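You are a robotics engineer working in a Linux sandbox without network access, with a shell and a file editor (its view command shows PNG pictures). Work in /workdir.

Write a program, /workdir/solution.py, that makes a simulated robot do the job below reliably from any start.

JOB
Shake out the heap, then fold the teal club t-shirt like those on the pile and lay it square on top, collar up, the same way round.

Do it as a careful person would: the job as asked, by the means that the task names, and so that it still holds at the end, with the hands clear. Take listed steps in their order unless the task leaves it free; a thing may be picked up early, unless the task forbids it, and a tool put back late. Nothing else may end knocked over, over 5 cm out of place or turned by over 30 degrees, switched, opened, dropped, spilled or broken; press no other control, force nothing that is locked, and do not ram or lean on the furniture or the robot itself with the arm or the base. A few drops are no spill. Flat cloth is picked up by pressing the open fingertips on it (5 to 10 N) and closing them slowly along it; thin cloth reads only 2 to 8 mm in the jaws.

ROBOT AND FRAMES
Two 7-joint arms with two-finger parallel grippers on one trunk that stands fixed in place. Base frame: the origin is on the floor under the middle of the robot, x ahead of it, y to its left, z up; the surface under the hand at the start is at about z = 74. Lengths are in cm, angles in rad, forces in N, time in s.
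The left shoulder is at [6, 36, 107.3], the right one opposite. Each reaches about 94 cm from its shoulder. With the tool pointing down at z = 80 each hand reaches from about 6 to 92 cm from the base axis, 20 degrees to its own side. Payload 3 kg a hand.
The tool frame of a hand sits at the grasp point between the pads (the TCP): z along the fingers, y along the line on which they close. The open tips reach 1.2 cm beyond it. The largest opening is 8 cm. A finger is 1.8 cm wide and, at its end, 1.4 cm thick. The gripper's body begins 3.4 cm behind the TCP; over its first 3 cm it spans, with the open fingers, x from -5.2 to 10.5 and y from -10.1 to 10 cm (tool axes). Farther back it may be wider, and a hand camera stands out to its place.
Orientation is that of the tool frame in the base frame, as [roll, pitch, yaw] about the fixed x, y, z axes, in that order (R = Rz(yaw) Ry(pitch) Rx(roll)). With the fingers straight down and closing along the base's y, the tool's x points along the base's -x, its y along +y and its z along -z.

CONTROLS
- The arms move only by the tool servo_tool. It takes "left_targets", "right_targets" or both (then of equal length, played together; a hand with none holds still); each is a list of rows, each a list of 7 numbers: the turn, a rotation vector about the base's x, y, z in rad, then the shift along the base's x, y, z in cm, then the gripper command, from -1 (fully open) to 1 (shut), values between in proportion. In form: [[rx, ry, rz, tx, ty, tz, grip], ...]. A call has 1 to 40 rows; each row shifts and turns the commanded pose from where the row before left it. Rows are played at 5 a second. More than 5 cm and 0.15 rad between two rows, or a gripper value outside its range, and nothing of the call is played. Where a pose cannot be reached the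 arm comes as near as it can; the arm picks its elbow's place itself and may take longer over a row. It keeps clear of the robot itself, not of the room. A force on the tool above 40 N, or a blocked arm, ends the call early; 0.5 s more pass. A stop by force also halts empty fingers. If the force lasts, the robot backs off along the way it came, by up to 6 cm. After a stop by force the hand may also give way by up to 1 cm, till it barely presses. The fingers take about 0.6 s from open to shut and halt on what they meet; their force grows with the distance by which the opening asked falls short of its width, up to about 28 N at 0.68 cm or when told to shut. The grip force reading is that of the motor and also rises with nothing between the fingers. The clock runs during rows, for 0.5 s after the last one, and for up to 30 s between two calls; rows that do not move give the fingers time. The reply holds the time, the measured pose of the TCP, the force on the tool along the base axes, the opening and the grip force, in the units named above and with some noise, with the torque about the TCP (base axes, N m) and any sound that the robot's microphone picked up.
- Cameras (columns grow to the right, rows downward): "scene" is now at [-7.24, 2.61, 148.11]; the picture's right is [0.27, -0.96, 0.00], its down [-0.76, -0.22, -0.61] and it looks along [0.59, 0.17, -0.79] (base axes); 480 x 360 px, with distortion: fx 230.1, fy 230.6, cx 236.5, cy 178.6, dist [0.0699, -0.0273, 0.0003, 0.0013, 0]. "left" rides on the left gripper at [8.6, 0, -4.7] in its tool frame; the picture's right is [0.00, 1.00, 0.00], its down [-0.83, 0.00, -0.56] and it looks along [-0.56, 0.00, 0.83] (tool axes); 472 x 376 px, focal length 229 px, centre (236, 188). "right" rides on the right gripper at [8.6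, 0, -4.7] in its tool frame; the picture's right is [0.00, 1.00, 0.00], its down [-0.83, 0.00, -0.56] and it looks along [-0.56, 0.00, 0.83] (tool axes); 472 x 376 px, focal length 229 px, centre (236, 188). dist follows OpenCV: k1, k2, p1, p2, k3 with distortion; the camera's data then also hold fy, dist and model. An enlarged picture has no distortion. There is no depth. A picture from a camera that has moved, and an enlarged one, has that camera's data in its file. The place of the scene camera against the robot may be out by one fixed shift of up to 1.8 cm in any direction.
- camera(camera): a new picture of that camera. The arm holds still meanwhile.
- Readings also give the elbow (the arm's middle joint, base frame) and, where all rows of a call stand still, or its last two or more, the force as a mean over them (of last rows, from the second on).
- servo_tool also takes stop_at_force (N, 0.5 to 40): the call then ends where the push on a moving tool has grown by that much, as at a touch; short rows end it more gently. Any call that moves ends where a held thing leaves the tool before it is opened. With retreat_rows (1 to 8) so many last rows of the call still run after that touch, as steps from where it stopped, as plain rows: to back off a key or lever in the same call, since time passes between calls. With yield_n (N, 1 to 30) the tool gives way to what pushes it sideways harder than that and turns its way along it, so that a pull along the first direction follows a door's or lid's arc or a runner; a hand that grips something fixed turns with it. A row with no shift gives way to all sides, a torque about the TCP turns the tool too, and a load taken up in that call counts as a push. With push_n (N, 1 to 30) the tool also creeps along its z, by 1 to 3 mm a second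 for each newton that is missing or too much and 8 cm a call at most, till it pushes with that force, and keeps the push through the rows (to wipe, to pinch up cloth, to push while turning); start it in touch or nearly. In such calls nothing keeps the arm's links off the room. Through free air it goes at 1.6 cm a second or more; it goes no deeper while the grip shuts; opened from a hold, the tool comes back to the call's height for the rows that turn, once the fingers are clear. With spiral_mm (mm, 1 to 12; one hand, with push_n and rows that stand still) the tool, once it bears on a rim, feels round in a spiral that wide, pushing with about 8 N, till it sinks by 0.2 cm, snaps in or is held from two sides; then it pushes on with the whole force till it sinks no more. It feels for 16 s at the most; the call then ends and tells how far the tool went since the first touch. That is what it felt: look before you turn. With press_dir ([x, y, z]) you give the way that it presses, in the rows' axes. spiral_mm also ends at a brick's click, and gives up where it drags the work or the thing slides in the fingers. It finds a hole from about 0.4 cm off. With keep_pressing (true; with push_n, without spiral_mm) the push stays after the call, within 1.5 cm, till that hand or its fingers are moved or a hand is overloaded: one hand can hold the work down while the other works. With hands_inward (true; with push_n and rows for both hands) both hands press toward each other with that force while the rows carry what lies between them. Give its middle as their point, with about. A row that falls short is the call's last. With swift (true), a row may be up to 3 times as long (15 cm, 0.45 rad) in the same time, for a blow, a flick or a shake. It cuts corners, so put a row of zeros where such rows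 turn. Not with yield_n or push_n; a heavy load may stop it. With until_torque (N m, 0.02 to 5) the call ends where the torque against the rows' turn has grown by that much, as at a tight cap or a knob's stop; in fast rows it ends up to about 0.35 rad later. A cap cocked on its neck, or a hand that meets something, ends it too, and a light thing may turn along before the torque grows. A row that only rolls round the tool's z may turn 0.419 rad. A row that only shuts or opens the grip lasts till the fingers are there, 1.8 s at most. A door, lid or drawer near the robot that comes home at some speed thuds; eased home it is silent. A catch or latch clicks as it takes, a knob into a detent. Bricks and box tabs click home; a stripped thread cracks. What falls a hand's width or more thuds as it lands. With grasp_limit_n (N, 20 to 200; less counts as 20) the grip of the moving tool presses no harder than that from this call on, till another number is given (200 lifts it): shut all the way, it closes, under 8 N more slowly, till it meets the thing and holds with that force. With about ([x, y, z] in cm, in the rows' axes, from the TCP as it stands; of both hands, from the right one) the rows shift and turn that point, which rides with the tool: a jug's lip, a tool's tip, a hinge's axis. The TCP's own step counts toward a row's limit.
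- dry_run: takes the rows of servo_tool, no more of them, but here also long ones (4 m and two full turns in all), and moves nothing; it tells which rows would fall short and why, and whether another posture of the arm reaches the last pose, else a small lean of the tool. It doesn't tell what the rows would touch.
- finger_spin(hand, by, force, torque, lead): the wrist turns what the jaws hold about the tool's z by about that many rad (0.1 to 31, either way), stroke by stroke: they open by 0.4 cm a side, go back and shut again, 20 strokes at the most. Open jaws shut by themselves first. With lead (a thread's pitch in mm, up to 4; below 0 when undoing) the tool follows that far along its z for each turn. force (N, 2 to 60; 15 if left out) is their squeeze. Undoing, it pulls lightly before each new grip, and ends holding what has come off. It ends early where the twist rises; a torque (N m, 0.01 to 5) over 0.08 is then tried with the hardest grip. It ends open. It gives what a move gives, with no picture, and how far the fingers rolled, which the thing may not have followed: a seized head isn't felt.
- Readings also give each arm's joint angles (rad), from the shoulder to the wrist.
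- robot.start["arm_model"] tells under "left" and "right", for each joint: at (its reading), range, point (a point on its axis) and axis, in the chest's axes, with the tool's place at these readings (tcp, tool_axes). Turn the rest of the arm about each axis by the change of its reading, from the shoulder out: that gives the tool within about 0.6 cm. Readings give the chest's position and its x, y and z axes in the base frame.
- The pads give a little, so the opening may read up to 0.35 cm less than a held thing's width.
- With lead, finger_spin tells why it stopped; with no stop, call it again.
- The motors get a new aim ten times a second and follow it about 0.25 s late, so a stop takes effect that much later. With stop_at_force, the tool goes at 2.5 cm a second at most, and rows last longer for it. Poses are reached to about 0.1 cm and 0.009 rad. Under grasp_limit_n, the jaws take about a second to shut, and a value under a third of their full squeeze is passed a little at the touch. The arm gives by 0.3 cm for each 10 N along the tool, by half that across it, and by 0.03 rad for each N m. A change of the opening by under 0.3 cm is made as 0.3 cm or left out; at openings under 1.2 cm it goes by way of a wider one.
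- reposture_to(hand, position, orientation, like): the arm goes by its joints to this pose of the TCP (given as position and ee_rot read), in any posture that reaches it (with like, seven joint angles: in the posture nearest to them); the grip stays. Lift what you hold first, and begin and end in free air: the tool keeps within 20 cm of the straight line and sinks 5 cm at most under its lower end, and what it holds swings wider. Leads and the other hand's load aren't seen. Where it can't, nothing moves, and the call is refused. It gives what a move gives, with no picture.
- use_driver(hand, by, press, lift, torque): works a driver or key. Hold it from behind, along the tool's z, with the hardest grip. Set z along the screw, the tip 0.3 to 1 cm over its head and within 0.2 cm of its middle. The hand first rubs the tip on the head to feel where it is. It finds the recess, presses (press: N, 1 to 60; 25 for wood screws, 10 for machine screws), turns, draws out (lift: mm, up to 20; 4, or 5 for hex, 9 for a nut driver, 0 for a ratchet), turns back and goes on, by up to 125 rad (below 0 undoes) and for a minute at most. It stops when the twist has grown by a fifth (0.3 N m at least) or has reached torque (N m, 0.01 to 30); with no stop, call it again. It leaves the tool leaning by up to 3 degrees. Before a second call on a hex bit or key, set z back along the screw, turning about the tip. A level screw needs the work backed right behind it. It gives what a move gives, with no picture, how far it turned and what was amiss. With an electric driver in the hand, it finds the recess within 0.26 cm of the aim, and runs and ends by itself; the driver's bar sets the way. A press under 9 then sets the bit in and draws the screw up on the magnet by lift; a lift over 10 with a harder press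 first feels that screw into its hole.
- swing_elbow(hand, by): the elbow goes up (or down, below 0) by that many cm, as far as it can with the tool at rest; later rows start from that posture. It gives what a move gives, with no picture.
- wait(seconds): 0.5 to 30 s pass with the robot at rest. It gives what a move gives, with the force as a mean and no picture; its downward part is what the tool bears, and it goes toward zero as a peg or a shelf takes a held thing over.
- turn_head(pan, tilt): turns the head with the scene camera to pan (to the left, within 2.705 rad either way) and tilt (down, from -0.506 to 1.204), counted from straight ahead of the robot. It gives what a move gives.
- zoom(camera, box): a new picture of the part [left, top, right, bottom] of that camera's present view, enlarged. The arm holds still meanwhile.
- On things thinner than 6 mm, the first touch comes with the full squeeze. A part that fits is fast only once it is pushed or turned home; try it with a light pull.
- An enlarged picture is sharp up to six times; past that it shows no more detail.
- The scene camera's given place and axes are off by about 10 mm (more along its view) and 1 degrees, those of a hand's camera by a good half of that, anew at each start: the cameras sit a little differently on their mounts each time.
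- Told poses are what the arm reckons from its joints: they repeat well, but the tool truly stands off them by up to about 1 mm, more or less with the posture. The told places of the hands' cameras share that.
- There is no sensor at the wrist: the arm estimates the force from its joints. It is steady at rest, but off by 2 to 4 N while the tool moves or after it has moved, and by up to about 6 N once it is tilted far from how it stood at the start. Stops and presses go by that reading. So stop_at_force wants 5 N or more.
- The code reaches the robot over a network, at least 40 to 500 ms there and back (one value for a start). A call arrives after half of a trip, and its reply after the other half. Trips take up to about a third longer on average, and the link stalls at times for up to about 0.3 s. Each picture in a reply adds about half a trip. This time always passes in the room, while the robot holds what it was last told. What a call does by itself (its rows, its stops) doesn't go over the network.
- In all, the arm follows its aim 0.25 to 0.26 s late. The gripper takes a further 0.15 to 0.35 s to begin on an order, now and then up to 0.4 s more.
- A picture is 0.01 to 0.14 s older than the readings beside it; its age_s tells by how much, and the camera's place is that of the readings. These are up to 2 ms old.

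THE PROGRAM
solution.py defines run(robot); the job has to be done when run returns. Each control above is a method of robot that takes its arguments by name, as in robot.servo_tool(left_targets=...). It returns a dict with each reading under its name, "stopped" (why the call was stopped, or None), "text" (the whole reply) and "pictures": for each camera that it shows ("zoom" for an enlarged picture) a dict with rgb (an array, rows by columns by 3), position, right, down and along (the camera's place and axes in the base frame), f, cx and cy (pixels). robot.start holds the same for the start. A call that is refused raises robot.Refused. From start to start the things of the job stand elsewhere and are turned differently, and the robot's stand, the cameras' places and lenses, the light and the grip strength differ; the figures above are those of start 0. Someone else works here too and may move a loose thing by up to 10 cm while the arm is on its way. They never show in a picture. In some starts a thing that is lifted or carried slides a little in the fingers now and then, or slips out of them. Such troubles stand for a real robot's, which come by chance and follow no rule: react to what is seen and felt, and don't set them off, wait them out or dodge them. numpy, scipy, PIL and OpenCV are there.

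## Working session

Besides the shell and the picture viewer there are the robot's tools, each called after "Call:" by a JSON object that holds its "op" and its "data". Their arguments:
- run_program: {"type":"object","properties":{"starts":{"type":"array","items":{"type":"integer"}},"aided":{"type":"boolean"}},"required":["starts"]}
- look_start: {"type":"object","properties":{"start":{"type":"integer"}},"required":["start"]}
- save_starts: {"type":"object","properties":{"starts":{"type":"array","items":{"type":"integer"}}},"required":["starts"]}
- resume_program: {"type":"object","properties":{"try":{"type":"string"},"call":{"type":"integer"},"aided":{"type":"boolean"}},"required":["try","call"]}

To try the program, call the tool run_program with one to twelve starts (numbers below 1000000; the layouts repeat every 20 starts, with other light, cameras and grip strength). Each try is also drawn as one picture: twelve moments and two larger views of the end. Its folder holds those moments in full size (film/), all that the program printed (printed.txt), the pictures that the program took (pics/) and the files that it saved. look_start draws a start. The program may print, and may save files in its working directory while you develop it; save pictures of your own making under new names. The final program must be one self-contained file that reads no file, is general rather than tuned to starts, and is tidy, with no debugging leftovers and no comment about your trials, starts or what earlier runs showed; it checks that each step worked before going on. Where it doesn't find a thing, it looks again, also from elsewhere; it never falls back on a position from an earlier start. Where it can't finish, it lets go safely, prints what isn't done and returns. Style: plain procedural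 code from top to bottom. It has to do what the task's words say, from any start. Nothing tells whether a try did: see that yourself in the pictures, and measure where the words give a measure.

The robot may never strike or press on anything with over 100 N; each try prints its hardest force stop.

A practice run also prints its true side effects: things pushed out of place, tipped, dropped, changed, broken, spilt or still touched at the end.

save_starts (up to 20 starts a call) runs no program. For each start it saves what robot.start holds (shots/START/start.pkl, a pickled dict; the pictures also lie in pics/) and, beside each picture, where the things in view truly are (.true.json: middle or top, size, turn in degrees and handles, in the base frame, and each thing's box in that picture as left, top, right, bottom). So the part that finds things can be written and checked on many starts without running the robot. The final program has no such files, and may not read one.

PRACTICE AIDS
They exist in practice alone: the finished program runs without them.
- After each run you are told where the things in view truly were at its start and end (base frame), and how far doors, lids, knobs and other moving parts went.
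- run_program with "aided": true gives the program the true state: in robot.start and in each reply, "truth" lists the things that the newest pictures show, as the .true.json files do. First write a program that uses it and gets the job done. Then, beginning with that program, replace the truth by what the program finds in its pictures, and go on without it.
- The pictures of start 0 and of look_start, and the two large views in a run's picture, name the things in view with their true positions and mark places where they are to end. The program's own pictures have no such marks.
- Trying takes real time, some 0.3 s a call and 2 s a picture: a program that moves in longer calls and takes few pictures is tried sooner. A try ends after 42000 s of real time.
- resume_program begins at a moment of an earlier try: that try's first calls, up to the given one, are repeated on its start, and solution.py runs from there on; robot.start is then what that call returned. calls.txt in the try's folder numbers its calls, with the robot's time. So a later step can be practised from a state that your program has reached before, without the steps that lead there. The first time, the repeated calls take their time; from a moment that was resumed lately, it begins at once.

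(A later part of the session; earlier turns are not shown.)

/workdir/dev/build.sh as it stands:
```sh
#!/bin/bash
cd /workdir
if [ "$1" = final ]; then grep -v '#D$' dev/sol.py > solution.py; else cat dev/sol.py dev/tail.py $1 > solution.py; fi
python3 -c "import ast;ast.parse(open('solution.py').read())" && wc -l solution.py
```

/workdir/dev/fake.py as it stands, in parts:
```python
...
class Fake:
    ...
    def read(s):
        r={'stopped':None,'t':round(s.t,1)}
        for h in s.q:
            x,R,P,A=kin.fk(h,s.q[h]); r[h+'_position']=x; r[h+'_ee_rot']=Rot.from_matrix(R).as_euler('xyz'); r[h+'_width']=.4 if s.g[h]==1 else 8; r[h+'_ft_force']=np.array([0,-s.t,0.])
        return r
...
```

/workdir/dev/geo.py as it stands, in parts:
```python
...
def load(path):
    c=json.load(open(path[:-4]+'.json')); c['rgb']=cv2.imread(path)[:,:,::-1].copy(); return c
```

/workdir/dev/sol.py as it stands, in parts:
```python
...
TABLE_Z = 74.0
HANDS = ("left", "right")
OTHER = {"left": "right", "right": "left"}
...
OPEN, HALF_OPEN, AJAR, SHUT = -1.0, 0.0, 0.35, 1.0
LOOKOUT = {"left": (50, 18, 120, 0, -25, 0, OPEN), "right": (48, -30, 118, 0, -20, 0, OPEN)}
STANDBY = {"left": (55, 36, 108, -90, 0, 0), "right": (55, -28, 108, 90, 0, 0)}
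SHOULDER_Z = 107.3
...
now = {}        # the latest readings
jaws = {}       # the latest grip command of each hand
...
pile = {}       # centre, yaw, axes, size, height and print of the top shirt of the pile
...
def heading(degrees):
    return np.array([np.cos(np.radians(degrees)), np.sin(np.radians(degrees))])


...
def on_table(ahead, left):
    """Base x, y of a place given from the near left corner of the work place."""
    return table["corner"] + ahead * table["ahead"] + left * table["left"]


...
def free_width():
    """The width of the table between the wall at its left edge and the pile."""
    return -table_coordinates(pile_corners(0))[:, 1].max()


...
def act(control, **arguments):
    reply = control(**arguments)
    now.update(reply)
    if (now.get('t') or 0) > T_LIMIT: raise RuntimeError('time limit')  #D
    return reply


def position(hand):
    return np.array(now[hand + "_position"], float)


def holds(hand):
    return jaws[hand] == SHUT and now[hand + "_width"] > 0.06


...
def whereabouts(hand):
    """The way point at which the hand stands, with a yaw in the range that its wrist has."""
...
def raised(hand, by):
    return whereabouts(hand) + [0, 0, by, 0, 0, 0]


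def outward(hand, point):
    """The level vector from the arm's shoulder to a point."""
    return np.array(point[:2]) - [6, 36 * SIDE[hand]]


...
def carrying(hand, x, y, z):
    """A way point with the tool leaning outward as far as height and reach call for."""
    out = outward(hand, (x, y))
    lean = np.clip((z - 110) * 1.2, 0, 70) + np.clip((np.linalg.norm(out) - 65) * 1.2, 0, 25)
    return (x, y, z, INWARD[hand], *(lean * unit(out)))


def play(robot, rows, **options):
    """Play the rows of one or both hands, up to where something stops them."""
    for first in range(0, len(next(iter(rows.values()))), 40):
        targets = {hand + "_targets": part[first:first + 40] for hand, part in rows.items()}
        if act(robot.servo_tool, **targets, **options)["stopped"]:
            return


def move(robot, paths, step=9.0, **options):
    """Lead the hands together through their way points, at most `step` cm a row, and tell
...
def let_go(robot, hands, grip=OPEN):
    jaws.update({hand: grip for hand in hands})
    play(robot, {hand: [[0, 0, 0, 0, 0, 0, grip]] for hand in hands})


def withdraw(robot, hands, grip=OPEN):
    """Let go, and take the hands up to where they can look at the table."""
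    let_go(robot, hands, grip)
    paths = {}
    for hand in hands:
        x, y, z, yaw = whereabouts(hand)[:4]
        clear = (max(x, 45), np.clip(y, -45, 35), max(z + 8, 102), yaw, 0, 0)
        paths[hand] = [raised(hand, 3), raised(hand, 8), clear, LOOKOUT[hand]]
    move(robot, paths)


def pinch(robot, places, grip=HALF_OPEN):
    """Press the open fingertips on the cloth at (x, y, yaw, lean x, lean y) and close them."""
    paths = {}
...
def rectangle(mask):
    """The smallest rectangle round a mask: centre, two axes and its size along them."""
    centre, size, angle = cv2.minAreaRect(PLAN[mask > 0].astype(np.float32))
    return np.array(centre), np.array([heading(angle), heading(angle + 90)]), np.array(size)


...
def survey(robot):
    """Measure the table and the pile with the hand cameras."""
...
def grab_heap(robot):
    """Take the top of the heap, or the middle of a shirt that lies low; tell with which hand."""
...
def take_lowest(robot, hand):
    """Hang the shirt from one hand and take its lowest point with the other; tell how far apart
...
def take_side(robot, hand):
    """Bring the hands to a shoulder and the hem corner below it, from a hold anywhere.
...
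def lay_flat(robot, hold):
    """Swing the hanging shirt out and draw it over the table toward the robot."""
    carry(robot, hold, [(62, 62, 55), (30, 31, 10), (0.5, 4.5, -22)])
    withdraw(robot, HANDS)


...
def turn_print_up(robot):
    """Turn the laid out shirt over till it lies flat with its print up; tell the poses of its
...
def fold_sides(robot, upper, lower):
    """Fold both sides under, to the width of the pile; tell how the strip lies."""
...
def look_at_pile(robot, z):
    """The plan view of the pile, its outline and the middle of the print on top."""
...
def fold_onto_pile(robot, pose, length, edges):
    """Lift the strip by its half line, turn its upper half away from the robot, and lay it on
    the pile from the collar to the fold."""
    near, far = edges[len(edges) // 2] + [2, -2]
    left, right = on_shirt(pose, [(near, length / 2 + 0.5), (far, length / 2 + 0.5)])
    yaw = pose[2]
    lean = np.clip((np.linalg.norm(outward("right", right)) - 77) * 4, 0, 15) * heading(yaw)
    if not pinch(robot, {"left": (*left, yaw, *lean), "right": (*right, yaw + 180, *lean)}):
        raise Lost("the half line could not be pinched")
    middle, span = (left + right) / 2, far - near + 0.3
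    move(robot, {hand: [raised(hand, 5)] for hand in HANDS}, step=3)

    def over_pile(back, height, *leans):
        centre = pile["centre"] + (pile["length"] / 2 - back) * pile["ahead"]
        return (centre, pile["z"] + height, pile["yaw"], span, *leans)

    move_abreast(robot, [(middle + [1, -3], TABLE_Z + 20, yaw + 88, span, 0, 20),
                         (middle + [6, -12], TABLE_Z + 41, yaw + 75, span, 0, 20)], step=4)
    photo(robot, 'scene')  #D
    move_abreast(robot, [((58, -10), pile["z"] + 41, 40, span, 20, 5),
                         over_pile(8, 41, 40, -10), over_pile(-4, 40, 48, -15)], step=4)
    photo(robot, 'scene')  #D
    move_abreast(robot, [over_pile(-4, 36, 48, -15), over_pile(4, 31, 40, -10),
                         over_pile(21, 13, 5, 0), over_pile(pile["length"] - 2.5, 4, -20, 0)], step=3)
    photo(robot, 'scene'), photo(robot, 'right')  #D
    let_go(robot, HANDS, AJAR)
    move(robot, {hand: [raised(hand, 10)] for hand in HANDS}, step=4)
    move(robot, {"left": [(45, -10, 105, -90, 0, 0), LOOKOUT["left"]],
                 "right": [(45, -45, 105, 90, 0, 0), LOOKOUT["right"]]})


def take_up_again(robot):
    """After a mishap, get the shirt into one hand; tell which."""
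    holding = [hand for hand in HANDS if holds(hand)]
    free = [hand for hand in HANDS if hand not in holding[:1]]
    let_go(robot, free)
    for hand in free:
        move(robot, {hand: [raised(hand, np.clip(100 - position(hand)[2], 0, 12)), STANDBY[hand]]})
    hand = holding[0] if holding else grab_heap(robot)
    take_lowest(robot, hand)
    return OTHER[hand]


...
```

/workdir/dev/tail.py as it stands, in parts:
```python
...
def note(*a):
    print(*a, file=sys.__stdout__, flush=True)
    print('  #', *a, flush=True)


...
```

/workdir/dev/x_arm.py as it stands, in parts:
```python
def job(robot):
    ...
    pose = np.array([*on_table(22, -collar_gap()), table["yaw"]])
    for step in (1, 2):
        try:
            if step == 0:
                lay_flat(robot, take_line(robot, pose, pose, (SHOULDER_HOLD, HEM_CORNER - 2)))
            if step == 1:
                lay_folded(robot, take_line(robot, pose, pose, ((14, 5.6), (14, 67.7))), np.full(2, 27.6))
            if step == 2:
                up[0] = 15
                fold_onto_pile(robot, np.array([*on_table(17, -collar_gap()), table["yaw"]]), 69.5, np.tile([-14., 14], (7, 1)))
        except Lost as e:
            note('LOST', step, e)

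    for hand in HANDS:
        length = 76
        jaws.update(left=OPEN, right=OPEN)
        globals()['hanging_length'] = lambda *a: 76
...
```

```bash
cd /workdir && for s in 3 10 1; do echo == $s; grep -v 'TRUE' runs/010_start$s/log.txt | sed -n '/^\[1[6-9]\]/,$p' | grep -v '^  #\|^     r' | cut -c1-130 | paste - - | sed 's/servo_tool//; s/real [0-9]* //; s/w [0-9.]* F \[[^]]*\]//' | cut -c1-230; done; python3 -c "
import pickle;d=pickle.load(open('shots/0/start.pkl','rb'));print(d.keys());print(d['text'][:1500])"
```

```text
== 3
[16]  lay_folded/withdraw/let_go rows 1 t 22.2 	     l [57.7 53.2 77. ]  elb [ 30.  44. 128.] q [-0.34  0.61  0.04  2.01 -0.14  0.78  1.38]
[17]  lay_folded/withdraw rows 12 t 25.2 	     l [ 50.  18. 120.]  elb [ 14.  33. 139.] q [0.03 0.   0.3  1.69 0.13 1.86 0.34]
[18]  fold_onto_pile/pinch rows 15 t 28.9 	     l [36.2 23.3 93.9]  elb [ -4.  33. 138.] q [ 0.08 -0.54  0.43  2.98  0.31  0.57  0.21]
[19]  fold_onto_pile rows 2 t 31.1 stopped in row 2 (left hand): the arm was blocked (forearm on something outsid	     l [36.2 23.2 95. ]  elb [  0.  46. 138.] q [ 0.74 -0.58 -0.41  2.97 -0.44  0.65  0.72]
[20]  fold_onto_pile/move_abreast rows 10 t 33.7 	     l [ 39.6  14.6 115. ]  elb [  5.  40. 140.] q [ 0.89 -0.37 -0.16  2.23 -0.31  1.53  0.54]
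[21]  fold_onto_pile/move_abreast rows 19 t 38.9 	     l [ 67.8 -14.4 117.2]  elb [ 20.  21. 133.] q [ 0.88  0.43 -0.23  1.54 -0.58  0.42 -0.24]
[22]  fold_onto_pile/move_abreast rows 20 t 44.2 	     l [ 31.8 -20.2  81.2]  elb [ 22.  15. 127.] q [ 0.82  0.68  0.28  1.8   0.18  0.85 -0.49]
[23]  fold_onto_pile/let_go rows 1 t 45.8 	     l [ 31.8 -20.2  81.2]  elb [ 22.  15. 127.] q [ 0.82  0.68  0.27  1.8   0.18  0.86 -0.48]
[24]  fold_onto_pile rows 3 t 47.0 	     l [ 31.7 -20.3  91.2]  elb [ 20.  18. 131.] q [ 0.8   0.51  0.3   1.8   0.19  1.03 -0.45]
[25]  fold_onto_pile rows 10 t 49.6 	     l [ 49.9  18.  120. ]  elb [ 14.  33. 139.] q [ 0.38  0.   -0.06  1.69  0.14  1.85  0.33]
[26]  hang rows 14 t 53.2 	     l [ 55.    3.1 161. ]  elb [ 11.  33. 140.] q [ 0.54 -0.09  0.05  1.22  0.01  0.95 -0.98]
[27]  hang/shake rows 8 t 56.0 	     l [ 55.    3.1 161. ]  elb [ 10.  33. 140.] q [ 0.52 -0.09  0.07  1.23  0.01  0.94 -0.98]
[28]  trail rows 10 t 59.3 	     l [ 56.   32.8 128.1]  elb [  2.  40. 139.] q [ 0.36 -0.42 -0.24  2.07 -0.14  1.09 -1.4 ]
[29]  hang rows 10 t 62.2 	     l [ 55.   36.1 108. ]  elb [  9.  38. 140.] q [ 0.34 -0.19 -0.33  2.25 -0.06  1.07 -1.52]
[30]  hang/shake rows 8 t 66.1 	     l [ 55.  36. 108.]  elb [  9.  38. 140.] q [ 0.34 -0.19 -0.33  2.25 -0.06  1.07 -1.52]
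[31]  trail rows 14 t 70.3 	     l [ 51.9  23.2 106. ]  elb [  8.  36. 140.] q [ 0.44 -0.2  -0.16  2.32 -0.04  1.02 -1.26]
== 10
[16]  lay_folded/withdraw/let_go rows 1 t 28.1 	     l [61.6 39.3 77. ]  elb [ 31.  37. 128.] q [-0.01  0.64 -0.05  1.96  0.02  0.81  1.43]
[17]  lay_folded/withdraw rows 11 t 31.2 	     l [ 50.  18. 120.]  elb [ 14.  33. 139.] q [0.21 0.01 0.11 1.69 0.14 1.86 0.33]
[18]  fold_onto_pile/pinch rows 14 t 35.0 	     l [35.  11.3 92.5]  elb [  4.  33. 140.] q [ 0.35 -0.25  0.39  2.76  0.17  0.62  0.52]
[19]  fold_onto_pile rows 2 t 36.4 	     l [35.  11.3 97.5]  elb [  1.  35. 140.] q [ 0.36 -0.38  0.36  2.72  0.19  0.79  0.5 ]
[20]  fold_onto_pile/move_abreast rows 10 t 40.9 	     l [ 41.6   2.4 115. ]  elb [  5.  26. 138.] q [-0.59 -0.29  1.31  1.91  0.    1.54  0.35]
[21]  fold_onto_pile/move_abreast rows 22 t 47.0 	     l [ 63.8 -29.7 116.9]  elb [ 28.  16. 122.] q [ 0.52  0.93  0.85  0.89 -1.39  1.   -0.26]
[22]  fold_onto_pile/move_abreast rows 20 t 52.7 	     l [ 27.4 -27.4  81.1]  elb [ 33.  18. 114.] q [ 0.36  1.24  1.1   1.54 -0.81  1.11 -0.07]
[23]  fold_onto_pile/let_go rows 1 t 54.8 	     l [ 27.4 -27.4  81.1]  elb [ 33.  18. 114.] q [ 0.36  1.24  1.1   1.54 -0.81  1.11 -0.07]
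[24]  fold_onto_pile rows 3 t 56.4 	     l [ 27.4 -27.4  91. ]  elb [ 32.  20. 118.] q [ 0.3   1.12  1.22  1.55 -0.73  1.24 -0.05]
[25]  fold_onto_pile rows 11 t 59.1 stopped in row 10 (left hand): the arm was blocked (forearm on something outs	     l [ 47.8   6.  113.5]  elb [ 23.  44. 134.] q [-0.87  0.61  1.74  1.87 -0.4   1.54  0.31]
[26]  hang rows 11 t 61.0 stopped in row 2 (left hand): the arm was blocked (forearm on something outside); the c	     l [ 48.    5.9 113.6]  elb [ 22.  43. 135.] q [-0.9   0.56  1.74  1.88 -0.38  1.52  0.24]
[27]  hang/shake rows 8 t 63.5 	     l [ 48.    5.9 113.6]  elb [ 22.  43. 135.] q [-0.9   0.56  1.74  1.88 -0.37  1.51  0.23]
[28]  trail rows 15 t 66.6 stopped in row 11 (left hand): the arm was blocked (upper arm on something outside); t	     l [ 53.3   3.4 148.1]  elb [ 20.  45. 135.] q [-1.    0.64  2.2   1.52 -0.83  1.25 -0.52]
[29]  hang rows 14 t 68.8 stopped in row 2 (left hand): the arm was blocked (upper arm on something outside); the	     l [ 52.9   3.3 147.7]  elb [ 18.  45. 136.] q [-1.09  0.58  2.21  1.54 -0.75  1.2  -0.55]
[30]  hang/shake rows 8 t 71.4 	     l [ 52.9   3.2 147.7]  elb [ 18.  45. 136.] q [-1.09  0.58  2.21  1.54 -0.75  1.2  -0.55]
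[31]  trail rows 16 t 72.5 stopped in row 2 (left hand): the arm was blocked (forearm on something outside); the 	     l [ 52.7   3.1 147.5]  elb [ 18.  45. 136.] q [-1.09  0.59  2.21  1.55 -0.75  1.2  -0.55]
== 1
[16]  lay_folded/withdraw/let_go rows 1 t 22.8 	     l [57.5 47.9 77. ]  elb [ 30.  40. 129.] q [-0.14  0.58 -0.08  2.07 -0.02  0.74  1.38]
[17]  lay_folded/withdraw rows 12 t 26.6 	     l [ 50.1  18.2 119.9]  elb [ 14.  33. 139.] q [0.19 0.01 0.13 1.68 0.14 1.86 0.33]
[18]  fold_onto_pile/pinch rows 15 t 31.0 	     l [33.  18.  92.6]  elb [ -1.  35. 139.] q [ 0.31 -0.44  0.34  2.94  0.23  0.64  0.43]
[19]  fold_onto_pile rows 2 t 32.2 	     l [33.  18.  97.6]  elb [ -5.  37. 138.] q [ 0.32 -0.59  0.3   2.88  0.22  0.84  0.43]
[20]  fold_onto_pile/move_abreast rows 10 t 35.5 	     l [ 39.3   9.3 115. ]  elb [  2.  33. 140.] q [ 0.21 -0.31  0.52  2.13 -0.12  1.51  0.44]
[21]  fold_onto_pile/move_abreast rows 21 t 40.5 	     l [ 64.6 -19.8 116.7]  elb [ 24.  23. 131.] q [ 0.44  0.52  0.46  1.42 -1.05  0.66 -0.13]
[22]  fold_onto_pile/move_abreast rows 20 t 46.1 	     l [ 28.1 -20.2  80.9]  elb [ 30.  20. 124.] q [ 0.37  0.87  0.82  1.86 -0.39  0.84 -0.23]
[23]  fold_onto_pile/let_go rows 1 t 47.6 	     l [ 28.1 -20.2  80.9]  elb [ 30.  20. 124.] q [ 0.37  0.87  0.82  1.86 -0.39  0.84 -0.23]
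[24]  fold_onto_pile rows 3 t 49.5 	     l [ 28.2 -20.2  90.9]  elb [ 27.  23. 128.] q [ 0.27  0.7   0.95  1.87 -0.28  0.99 -0.25]
[25]  fold_onto_pile rows 10 t 52.9 	     l [ 49.8  17.8 119.9]  elb [ 14.  33. 139.] q [-0.44  0.01  0.77  1.69  0.14  1.86  0.34]
[26]  hang rows 14 t 57.1 	     l [ 55.1   3.1 160.9]  elb [  9.  31. 139.] q [-0.36 -0.14  0.83  1.21  0.2   0.96 -1.07]
[27]  hang/shake rows 8 t 59.9 	     l [ 55.    3.1 161. ]  elb [  9.  31. 139.] q [-0.4  -0.14  0.86  1.21  0.21  0.96 -1.08]
[28]  trail rows 11 t 63.6 	     l [ 56.   32.9 128.2]  elb [  1.  30. 139.] q [-0.46 -0.44  0.42  2.06  0.24  1.12 -1.68]
[29]  hang rows 10 t 67.1 	     l [ 55.   36.1 108. ]  elb [  9.  33. 140.] q [-0.51 -0.2   0.49  2.25  0.1   1.08 -1.65]
[30]  hang/shake rows 8 t 71.4 	     l [ 55.   36.1 107.9]  elb [  9.  33. 140.] q [-0.51 -0.2   0.49  2.25  0.1   1.08 -1.65]
[31]  trail rows 14 t 75.6 	     l [ 52.   23.2 106. ]  elb [  7.  31. 140.] q [-0.37 -0.24  0.61  2.32  0.17  1.03 -1.43]
dict_keys(['stopped', 'text', 't', 'left_position', 'left_ee_rot', 'left_ft_force', 'left_moment', 'left_width', 'left_gripper_force', 'left_joint angles', 'left_elbow', 'right_position', 'right_ee_rot', 'right_ft_force', 'right_moment', 'right_width', 'right_gripper_force', 'right_joint angles', 'right_elbow', 'chest position', 'chest axes', 'head pan, tilt', 'pictures', 'arm_model'])
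t: 0.0
left_position: [44.6, 32.37, 107.8]
left_ee_rot: [-3.141, -0.002, -3.141]
left_ft_force: [0.0, 0.0, 0.0]
left_moment: [0.0, 0.0, 0.0]
left_width: 8.01
left_gripper_force: 0.1
left_joint angles: [0.052, -0.499, 0.038, 2.552, 0.021, 1.089, 0.075]
left_elbow: [-1.91, 36.08, 139.0]
right_position: [60.59, -19.51, 109.63]
right_ee_rot: [3.14, 0.0, 3.14]
right_ft_force: [0.0, 0.0, 0.0]
right_moment: [0.0, 0.0, 0.0]
right_width: 8.01
right_gripper_force: 0.0
right_joint angles: [0.215, 0.049, 0.08, 1.943, -0.003, 1.15, 0.297]
right_elbow: [15.39, -33.3, 138.51]
chest position: [0.01, -0.0, 107.29]
chest axes: [[1.0, -0.0003, 0.0], [0.0003, 1.0, 0.0], [0.0, 0.0, 1.0]]
head pan, tilt: [0.278, 0.909]
```

```bash
cd /workdir && python3 - <<'E'
s=open('dev/sol.py').read()
def rep(a,b,n=1):
    global s
    assert s.count(a)>=1,a
    s=s.replace(a,b)
rep('''STANDBY = {''','''POSTURE = {"left": [0.15, 0, 0.18, 1.69, 0.14, 1.86, 0.34],         # joint angles at the lookouts
           "right": [0.15, -0.2, 0, 1.97, 0.04, 1.72, 0.13]}
STANDBY = {''')
rep('''def withdraw(robot, hands, grip=OPEN):''','''def reposture(robot, hand):
    """Go to the lookout by the joints. This brings back an elbow that has drifted, which on the
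    left would meet the wall."""
    place, turn = LOOKOUT[hand][:3], orientation(*LOOKOUT[hand][3:6])
    try:
        act(robot.reposture_to, hand=hand, position=list(place),
            orientation=turn.as_euler("xyz").tolist(), like=POSTURE[hand])
    except robot.Refused as why:  #D
        note('refused', why)  #D
        move(robot, {hand: [LOOKOUT[hand]]})  #D
    except robot.Refused:
        move(robot, {hand: [LOOKOUT[hand]]})


def withdraw(robot, hands, grip=OPEN):''')
rep('''        paths[hand] = [raised(hand, 3), raised(hand, 8), clear, LOOKOUT[hand]]
    move(robot, paths)
''','''        paths[hand] = [raised(hand, 3), raised(hand, 8), clear, LOOKOUT[hand]]
    move(robot, paths)
    for hand in hands:
        if abs(now[hand + "_joint angles"][0] - POSTURE[hand][0]) > 0.3:
            reposture(robot, hand)
''')
rep('''    lean = np.clip((np.linalg.norm(outward("right", right)) - 77) * 4, 0, 15) * heading(yaw)
    if not pinch(robot, {"left": (*left, yaw, *lean), "right": (*right, yaw + 180, *lean)}):''','''    cramped = np.clip((32 - np.linalg.norm(outward("left", left))) * 3, 0, 10)
    stretched = np.clip((np.linalg.norm(outward("right", right)) - 77.5) * 5, 0, 15)
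    if not pinch(robot, {"left": (*left, yaw, *(-cramped * heading(yaw))),
                         "right": (*right, yaw + 180, *(stretched * heading(yaw)))}):''')
rep('''    move(robot, {hand: [raised(hand, 5)] for hand in HANDS}, step=3)
''','')
rep('''    move(robot, {hand: [raised(hand, 10)] for hand in HANDS}, step=4)
    move(robot, {"left": [(45, -10, 105, -90, 0, 0), LOOKOUT["left"]],
                 "right": [(45, -45, 105, 90, 0, 0), LOOKOUT["right"]]})
''','''    move(robot, {hand: [raised(hand, 10)] for hand in HANDS}, step=4)
    move(robot, {"left": [(42, -15, 106, -70, 0, 0, OPEN)], "right": [(45, -50, 108, 45, 0, 0, OPEN)]})
    reposture(robot, "left")
''')
a=s.index('def take_up_again(robot):')
s=s[:a]+'''def set_down(robot):
    """After a mishap, put down what is held in the middle of the work place and clear the hands."""
    keeper = next((hand for hand in reversed(HANDS) if holds(hand)), None)
    for hand in HANDS:
        if hand != keeper:
            let_go(robot, [hand])
            x, y, z, yaw = whereabouts(hand)[:4]
            move(robot, {hand: [raised(hand, 8 * (z < 100)), (max(x, 45), min(y, 35), max(z, 105), yaw, 0, 0)]})
            if hand == "left":
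                reposture(robot, hand)
            move(robot, {hand: [STANDBY[hand]]})
    if keeper:
        x, y = on_table(22, -free_width() / 2)
        z = max(position(keeper)[2], 112)
        move(robot, {keeper: [raised(keeper, 5), carrying(keeper, x, y, z)]}, step=7)
        move(robot, {keeper: [carrying(keeper, x, y, TABLE_Z + 12)]}, step=7)
        withdraw(robot, [keeper])


def run(robot):
    now.update(robot.start)
    jaws.update(left=OPEN, right=OPEN)
    survey(robot)
    for attempt in range(6):
        try:
            hand = grab_heap(robot)
            take_lowest(robot, hand)
            lay_flat(robot, take_side(robot, OTHER[hand]))
            strip = fold_sides(robot, *turn_print_up(robot))
            moved = look_at_pile(robot, pile["z"])[1] - pile["motif"]
            note('pile moved', moved.round(1))  #D
            fold_onto_pile(robot, *strip)
            outline, motif = look_at_pile(robot, pile["z"] + 2)
            note('placed', (motif - pile['motif']).round(1), [np.round(v, 1).tolist() for v in rectangle(outline)[::2]])  #D
            return
        except Lost as trouble:
            note('LOST', trouble, 't', now['t'])  #D
            print("Starting over:", trouble)
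            set_down(robot)
'''
open('dev/sol.py','w').write(s)
x=open('dev/x_arm.py').read()
x=x.replace("up[0] = 15","up[0] = 0; pinch = lambda robot, places: move(robot, {h: [(*([p[0], p[1], TABLE_Z] + a * orientation(*p[2:]).apply([0, 0, -1])), *p[2:]) for a in (19, 17)] for h, p in places.items()})")
open('dev/x_arm.py','w').write(x)
E
dev/build.sh dev/x_arm.py
```

```text
943 solution.py
```

Call:
{"op": "run_program", "data": {"starts": [0,1,3,10,13,8]}}

```text
start 0: the program ran to its end; ended at 74 s after 31 calls; force stops 1, the hardest at 40 N; side effects: none; picture: runs/011_start0/film.png
truly, at the start (base frame, cm): teal club t-shirt middle [47.5, 8.2, 78.4], its own corners (two of the hem, then the upper outer ends) [[56.7, 9.8, 74.3], [46.6, 6.2, 74.2], [54.3, 21.4, 75.2], [54.9, 2.9, 74.1]], the middle of its top edge [36.3, 10.3, 74.4], 12% lying open; folded club t-shirt middle [51.4, -33.0, 76.9], turned -84.0 degrees; folded club t-shirt middle [52.3, -33.4, 74.9], turned -85.0 degrees; yellow cloth middle [79.0, -33.2, 76.6], its own corners [[76.8, -33.4, 74.1], [83.3, -43.1, 75.6], [84.5, -24.4, 76.0], [79.5, -19.3, 74.2]], 21% lying open
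truly, at the end (base frame, cm): teal club t-shirt middle [47.5, 8.2, 78.4], its own corners (two of the hem, then the upper outer ends) [[56.7, 9.8, 74.3], [46.6, 6.2, 74.2], [54.3, 21.4, 75.2], [54.9, 2.9, 74.1]], the middle of its top edge [36.3, 10.3, 74.4], 12% lying open; folded club t-shirt middle [51.4, -33.0, 76.9], turned -84.0 degrees; folded club t-shirt middle [52.3, -33.4, 74.9], turned -85.0 degrees; yellow cloth middle [79.0, -33.2, 76.6], its own corners [[76.8, -33.4, 74.1], [83.3, -43.1, 75.6], [84.5, -24.4, 76.0], [79.5, -19.3, 74.2]], 21% lying open
table 6.0 [20.4 56.7] work 2.4 [27.9 57.6]
pile {'centre': [51.5, -33.4], 'yaw': 6.7, 'z': 76.6, 'length': 35.0, 'width': 27.8, 'motif': [44.4, -34.2]} free 76.8
calls 31 sim 73.5 real 83

start 1: the program ran to its end; ended at 72 s after 31 calls; force stops 0; side effects: none; picture: runs/011_start1/film.png
truly, at the start (base frame, cm): teal club t-shirt middle [42.7, 11.7, 78.4], its own corners (two of the hem, then the upper outer ends) [[33.3, 10.8, 74.3], [43.7, 13.6, 74.2], [34.8, -0.9, 75.2], [35.7, 17.6, 74.1]], the middle of its top edge [53.6, 8.7, 74.4], 12% lying open; folded club t-shirt middle [44.1, -32.3, 76.9], turned -89.0 degrees; folded club t-shirt middle [44.9, -32.7, 74.9], turned -90.0 degrees
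truly, at the end (base frame, cm): teal club t-shirt middle [42.7, 11.7, 78.4], its own corners (two of the hem, then the upper outer ends) [[33.3, 10.8, 74.3], [43.7, 13.6, 74.2], [34.8, -0.9, 75.2], [35.7, 17.6, 74.1]], the middle of its top edge [53.6, 8.7, 74.4], 12% lying open; folded club t-shirt middle [44.1, -32.3, 76.9], turned -89.0 degrees; folded club t-shirt middle [44.9, -32.7, 74.9], turned -90.0 degrees; yellow cloth middle [72.3, -36.6, 76.6], its own corners [[70.1, -36.7, 74.1], [75.8, -46.8, 75.6], [78.6, -28.3, 76.0], [73.9, -22.8, 74.2]], 21% lying open
table 1.0 [20.8 56.1] work 0.0 [28.  55.6]
pile {'centre': [43.2, -32.3], 'yaw': 1.1, 'z': 77.0, 'length': 34.7, 'width': 27.5, 'motif': [36.1, -32.6]} free 73.8
calls 31 sim 72.0 real 78

start 3: the program ran to its end; ended at 52 s after 24 calls; force stops 0; side effects: none; picture: runs/011_start3/film.png
truly, at the start (base frame, cm): teal club t-shirt middle [43.0, 15.6, 78.4], its own corners (two of the hem, then the upper outer ends) [[33.8, 13.8, 74.3], [43.8, 17.5, 74.2], [36.3, 2.3, 75.2], [35.5, 20.7, 74.1]], the middle of its top edge [54.2, 13.6, 74.4], 12% lying open; folded club t-shirt middle [49.4, -29.4, 76.9], turned -81.0 degrees; yellow cloth middle [77.2, -29.7, 76.6], its own corners [[75.0, -30.0, 74.1], [81.6, -39.5, 75.6], [82.6, -20.8, 76.0], [77.4, -15.8, 74.2]], 21% lying open; folded club t-shirt middle [50.1, -29.6, 74.9], turned -83.0 degrees
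truly, at the end (base frame, cm): teal club t-shirt middle [43.0, 15.6, 78.4], its own corners (two of the hem, then the upper outer ends) [[33.8, 13.8, 74.3], [43.8, 17.5, 74.2], [36.3, 2.3, 75.2], [35.5, 20.7, 74.1]], the middle of its top edge [54.2, 13.6, 74.4], 12% lying open; folded club t-shirt middle [49.4, -29.4, 76.9], turned -81.0 degrees; folded club t-shirt middle [50.1, -29.6, 74.9], turned -83.0 degrees; yellow cloth middle [77.2, -29.7, 76.6], its own corners [[75.0, -30.0, 74.1], [81.6, -39.5, 75.6], [82.6, -20.8, 76.0], [77.4, -15.8, 74.2]], 21% lying open
table 6.0 [18.1 59.5] work 0.6 [28.  61.2]
pile {'centre': [48.4, -29.7], 'yaw': 8.4, 'z': 77.4, 'length': 34.9, 'width': 27.9, 'motif': [41.2, -30.8]} free 74.9
SHORT {'l': ([35.0, 23.0, 93.0], [35.0, 23.0, 91.0]), 'r': ([55.0, 19.0, 95.0], [56.0, 24.0, 91.0])} t: 30.7
left_position: [35.12, 23.29, 92.84]
left_ee_rot: [-3.138, -0.096, -3.133]
left_ft_force: [0.4, 0.5, 0.1]
left_moment: [0.08, -0.04, 0.01]
left_width: 8 ['fold_onto_pile', '<lambda>']
LOST 2 the half line could not be pinched
calls 24 sim 52.1 real 64

start 10: the program ran to its end; ended at 79 s after 31 calls; force stops 0; side effects: none; picture: runs/011_start10/film.png
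truly, at the start (base frame, cm): teal club t-shirt middle [45.0, 5.9, 78.4], its own corners (two of the hem, then the upper outer ends) [[35.7, 6.0, 74.3], [46.3, 7.6, 74.2], [35.9, -5.8, 75.2], [38.7, 12.4, 74.1]], the middle of its top edge [55.6, 1.8, 74.4], 12% lying open; folded club t-shirt middle [42.5, -40.0, 76.9], turned -94.0 degrees; folded club t-shirt middle [43.3, -40.4, 74.9], turned -96.0 degrees; yellow cloth middle [69.6, -45.3, 76.6], its own corners [[67.3, -45.1, 74.1], [71.9, -55.8, 75.6], [76.6, -37.6, 76.0], [72.6, -31.7, 74.2]], 21% lying open
truly, at the end (base frame, cm): teal club t-shirt middle [45.0, 5.9, 78.4], its own corners (two of the hem, then the upper outer ends) [[35.7, 6.0, 74.3], [46.3, 7.6, 74.2], [35.9, -5.8, 75.2], [38.7, 12.4, 74.1]], the middle of its top edge [55.6, 1.8, 74.4], 12% lying open; folded club t-shirt middle [42.4, -40.0, 76.9], turned -94.0 degrees; folded club t-shirt middle [43.3, -40.4, 74.9], turned -96.0 degrees; yellow cloth middle [69.6, -45.3, 76.6], its own corners [[67.3, -45.1, 74.1], [71.9, -55.8, 75.6], [76.6, -37.6, 76.0], [72.6, -31.7, 74.2]], 21% lying open
table -6.0 [29.4 52.5] work -3.4 [32.2 50.3]
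pile {'centre': [41.5, -40.4], 'yaw': -3.4, 'z': 76.8, 'length': 35.0, 'width': 27.8, 'motif': [34.4, -39.7]} free 76.1
calls 31 sim 78.6 real 90

start 13: the program ran to its end; ended at 77 s after 31 calls; force stops 0; side effects: none; picture: runs/011_start13/film.png
truly, at the start (base frame, cm): teal club t-shirt middle [45.5, 7.4, 78.4], its own corners (two of the hem, then the upper outer ends) [[36.2, 6.9, 74.3], [46.6, 9.3, 74.2], [37.2, -4.9, 75.2], [38.8, 13.6, 74.1]], the middle of its top edge [56.4, 4.0, 74.4], 12% lying open; folded club t-shirt middle [46.1, -38.5, 76.9], turned -91.0 degrees; folded club t-shirt middle [46.9, -38.9, 74.9], turned -92.0 degrees; yellow cloth middle [73.5, -42.0, 76.6], its own corners [[71.2, -41.9, 74.1], [76.5, -52.3, 75.6], [80.0, -33.8, 76.0], [75.6, -28.2, 74.2]], 21% lying open
truly, at the end (base frame, cm): teal club t-shirt middle [45.5, 7.4, 78.4], its own corners (two of the hem, then the upper outer ends) [[36.2, 6.9, 74.3], [46.6, 9.3, 74.2], [37.2, -4.9, 75.2], [38.8, 13.6, 74.1]], the middle of its top edge [56.4, 4.0, 74.4], 12% lying open; folded club t-shirt middle [46.1, -38.5, 76.9], turned -91.0 degrees; folded club t-shirt middle [46.9, -38.9, 74.9], turned -92.0 degrees; yellow cloth middle [73.5, -42.0, 76.6], its own corners [[71.2, -41.9, 74.1], [76.5, -52.3, 75.6], [80.0, -33.8, 76.0], [75.6, -28.2, 74.2]], 21% lying open
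table -2.0 [26.2 54.9] work -0.9 [29.1 53.4]
pile {'centre': [45.4, -39.2], 'yaw': 0.0, 'z': 77.2, 'length': 35.0, 'width': 27.8, 'motif': [38.2, -39.3]} free 78.3
calls 31 sim 76.5 real 86

start 8: the program ran to its end; ended at 83 s after 31 calls; force stops 0; side effects: none; picture: runs/011_start8/film.png
truly, at the start (base frame, cm): teal club t-shirt middle [50.7, 5.9, 78.4], its own corners (two of the hem, then the upper outer ends) [[60.0, 5.6, 74.3], [49.4, 4.2, 74.2], [60.1, 17.4, 75.2], [56.8, -0.8, 74.1]], the middle of its top edge [40.2, 10.3, 74.4], 12% lying open; yellow cloth middle [72.7, -41.2, 76.6], its own corners [[70.5, -41.0, 74.1], [74.8, -51.8, 75.6], [80.0, -33.7, 76.0], [76.1, -27.7, 74.2]], 21% lying open; folded club t-shirt middle [45.8, -35.2, 76.9], turned -96.0 degrees; folded club t-shirt middle [46.6, -35.7, 74.9], turned -98.0 degrees
truly, at the end (base frame, cm): teal club t-shirt middle [50.7, 5.9, 78.4], its own corners (two of the hem, then the upper outer ends) [[60.0, 5.6, 74.3], [49.4, 4.2, 74.2], [60.1, 17.4, 75.2], [56.8, -0.8, 74.1]], the middle of its top edge [40.2, 10.3, 74.4], 12% lying open; folded club t-shirt middle [45.8, -35.2, 76.9], turned -96.0 degrees; folded club t-shirt middle [46.6, -35.7, 74.9], turned -98.0 degrees; yellow cloth middle [72.7, -41.2, 76.6], its own corners [[70.5, -41.0, 74.1], [74.8, -51.8, 75.6], [80.0, -33.7, 76.0], [76.1, -27.7, 74.2]], 21% lying open
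table -7.0 [34.5 57.5] work -7.0 [37.4 56.1]
pile {'centre': [44.6, -35.7], 'yaw': -6.2, 'z': 77.6, 'length': 34.7, 'width': 27.7, 'motif': [37.7, -35.1]} free 76.2
calls 31 sim 82.4 real 96
```

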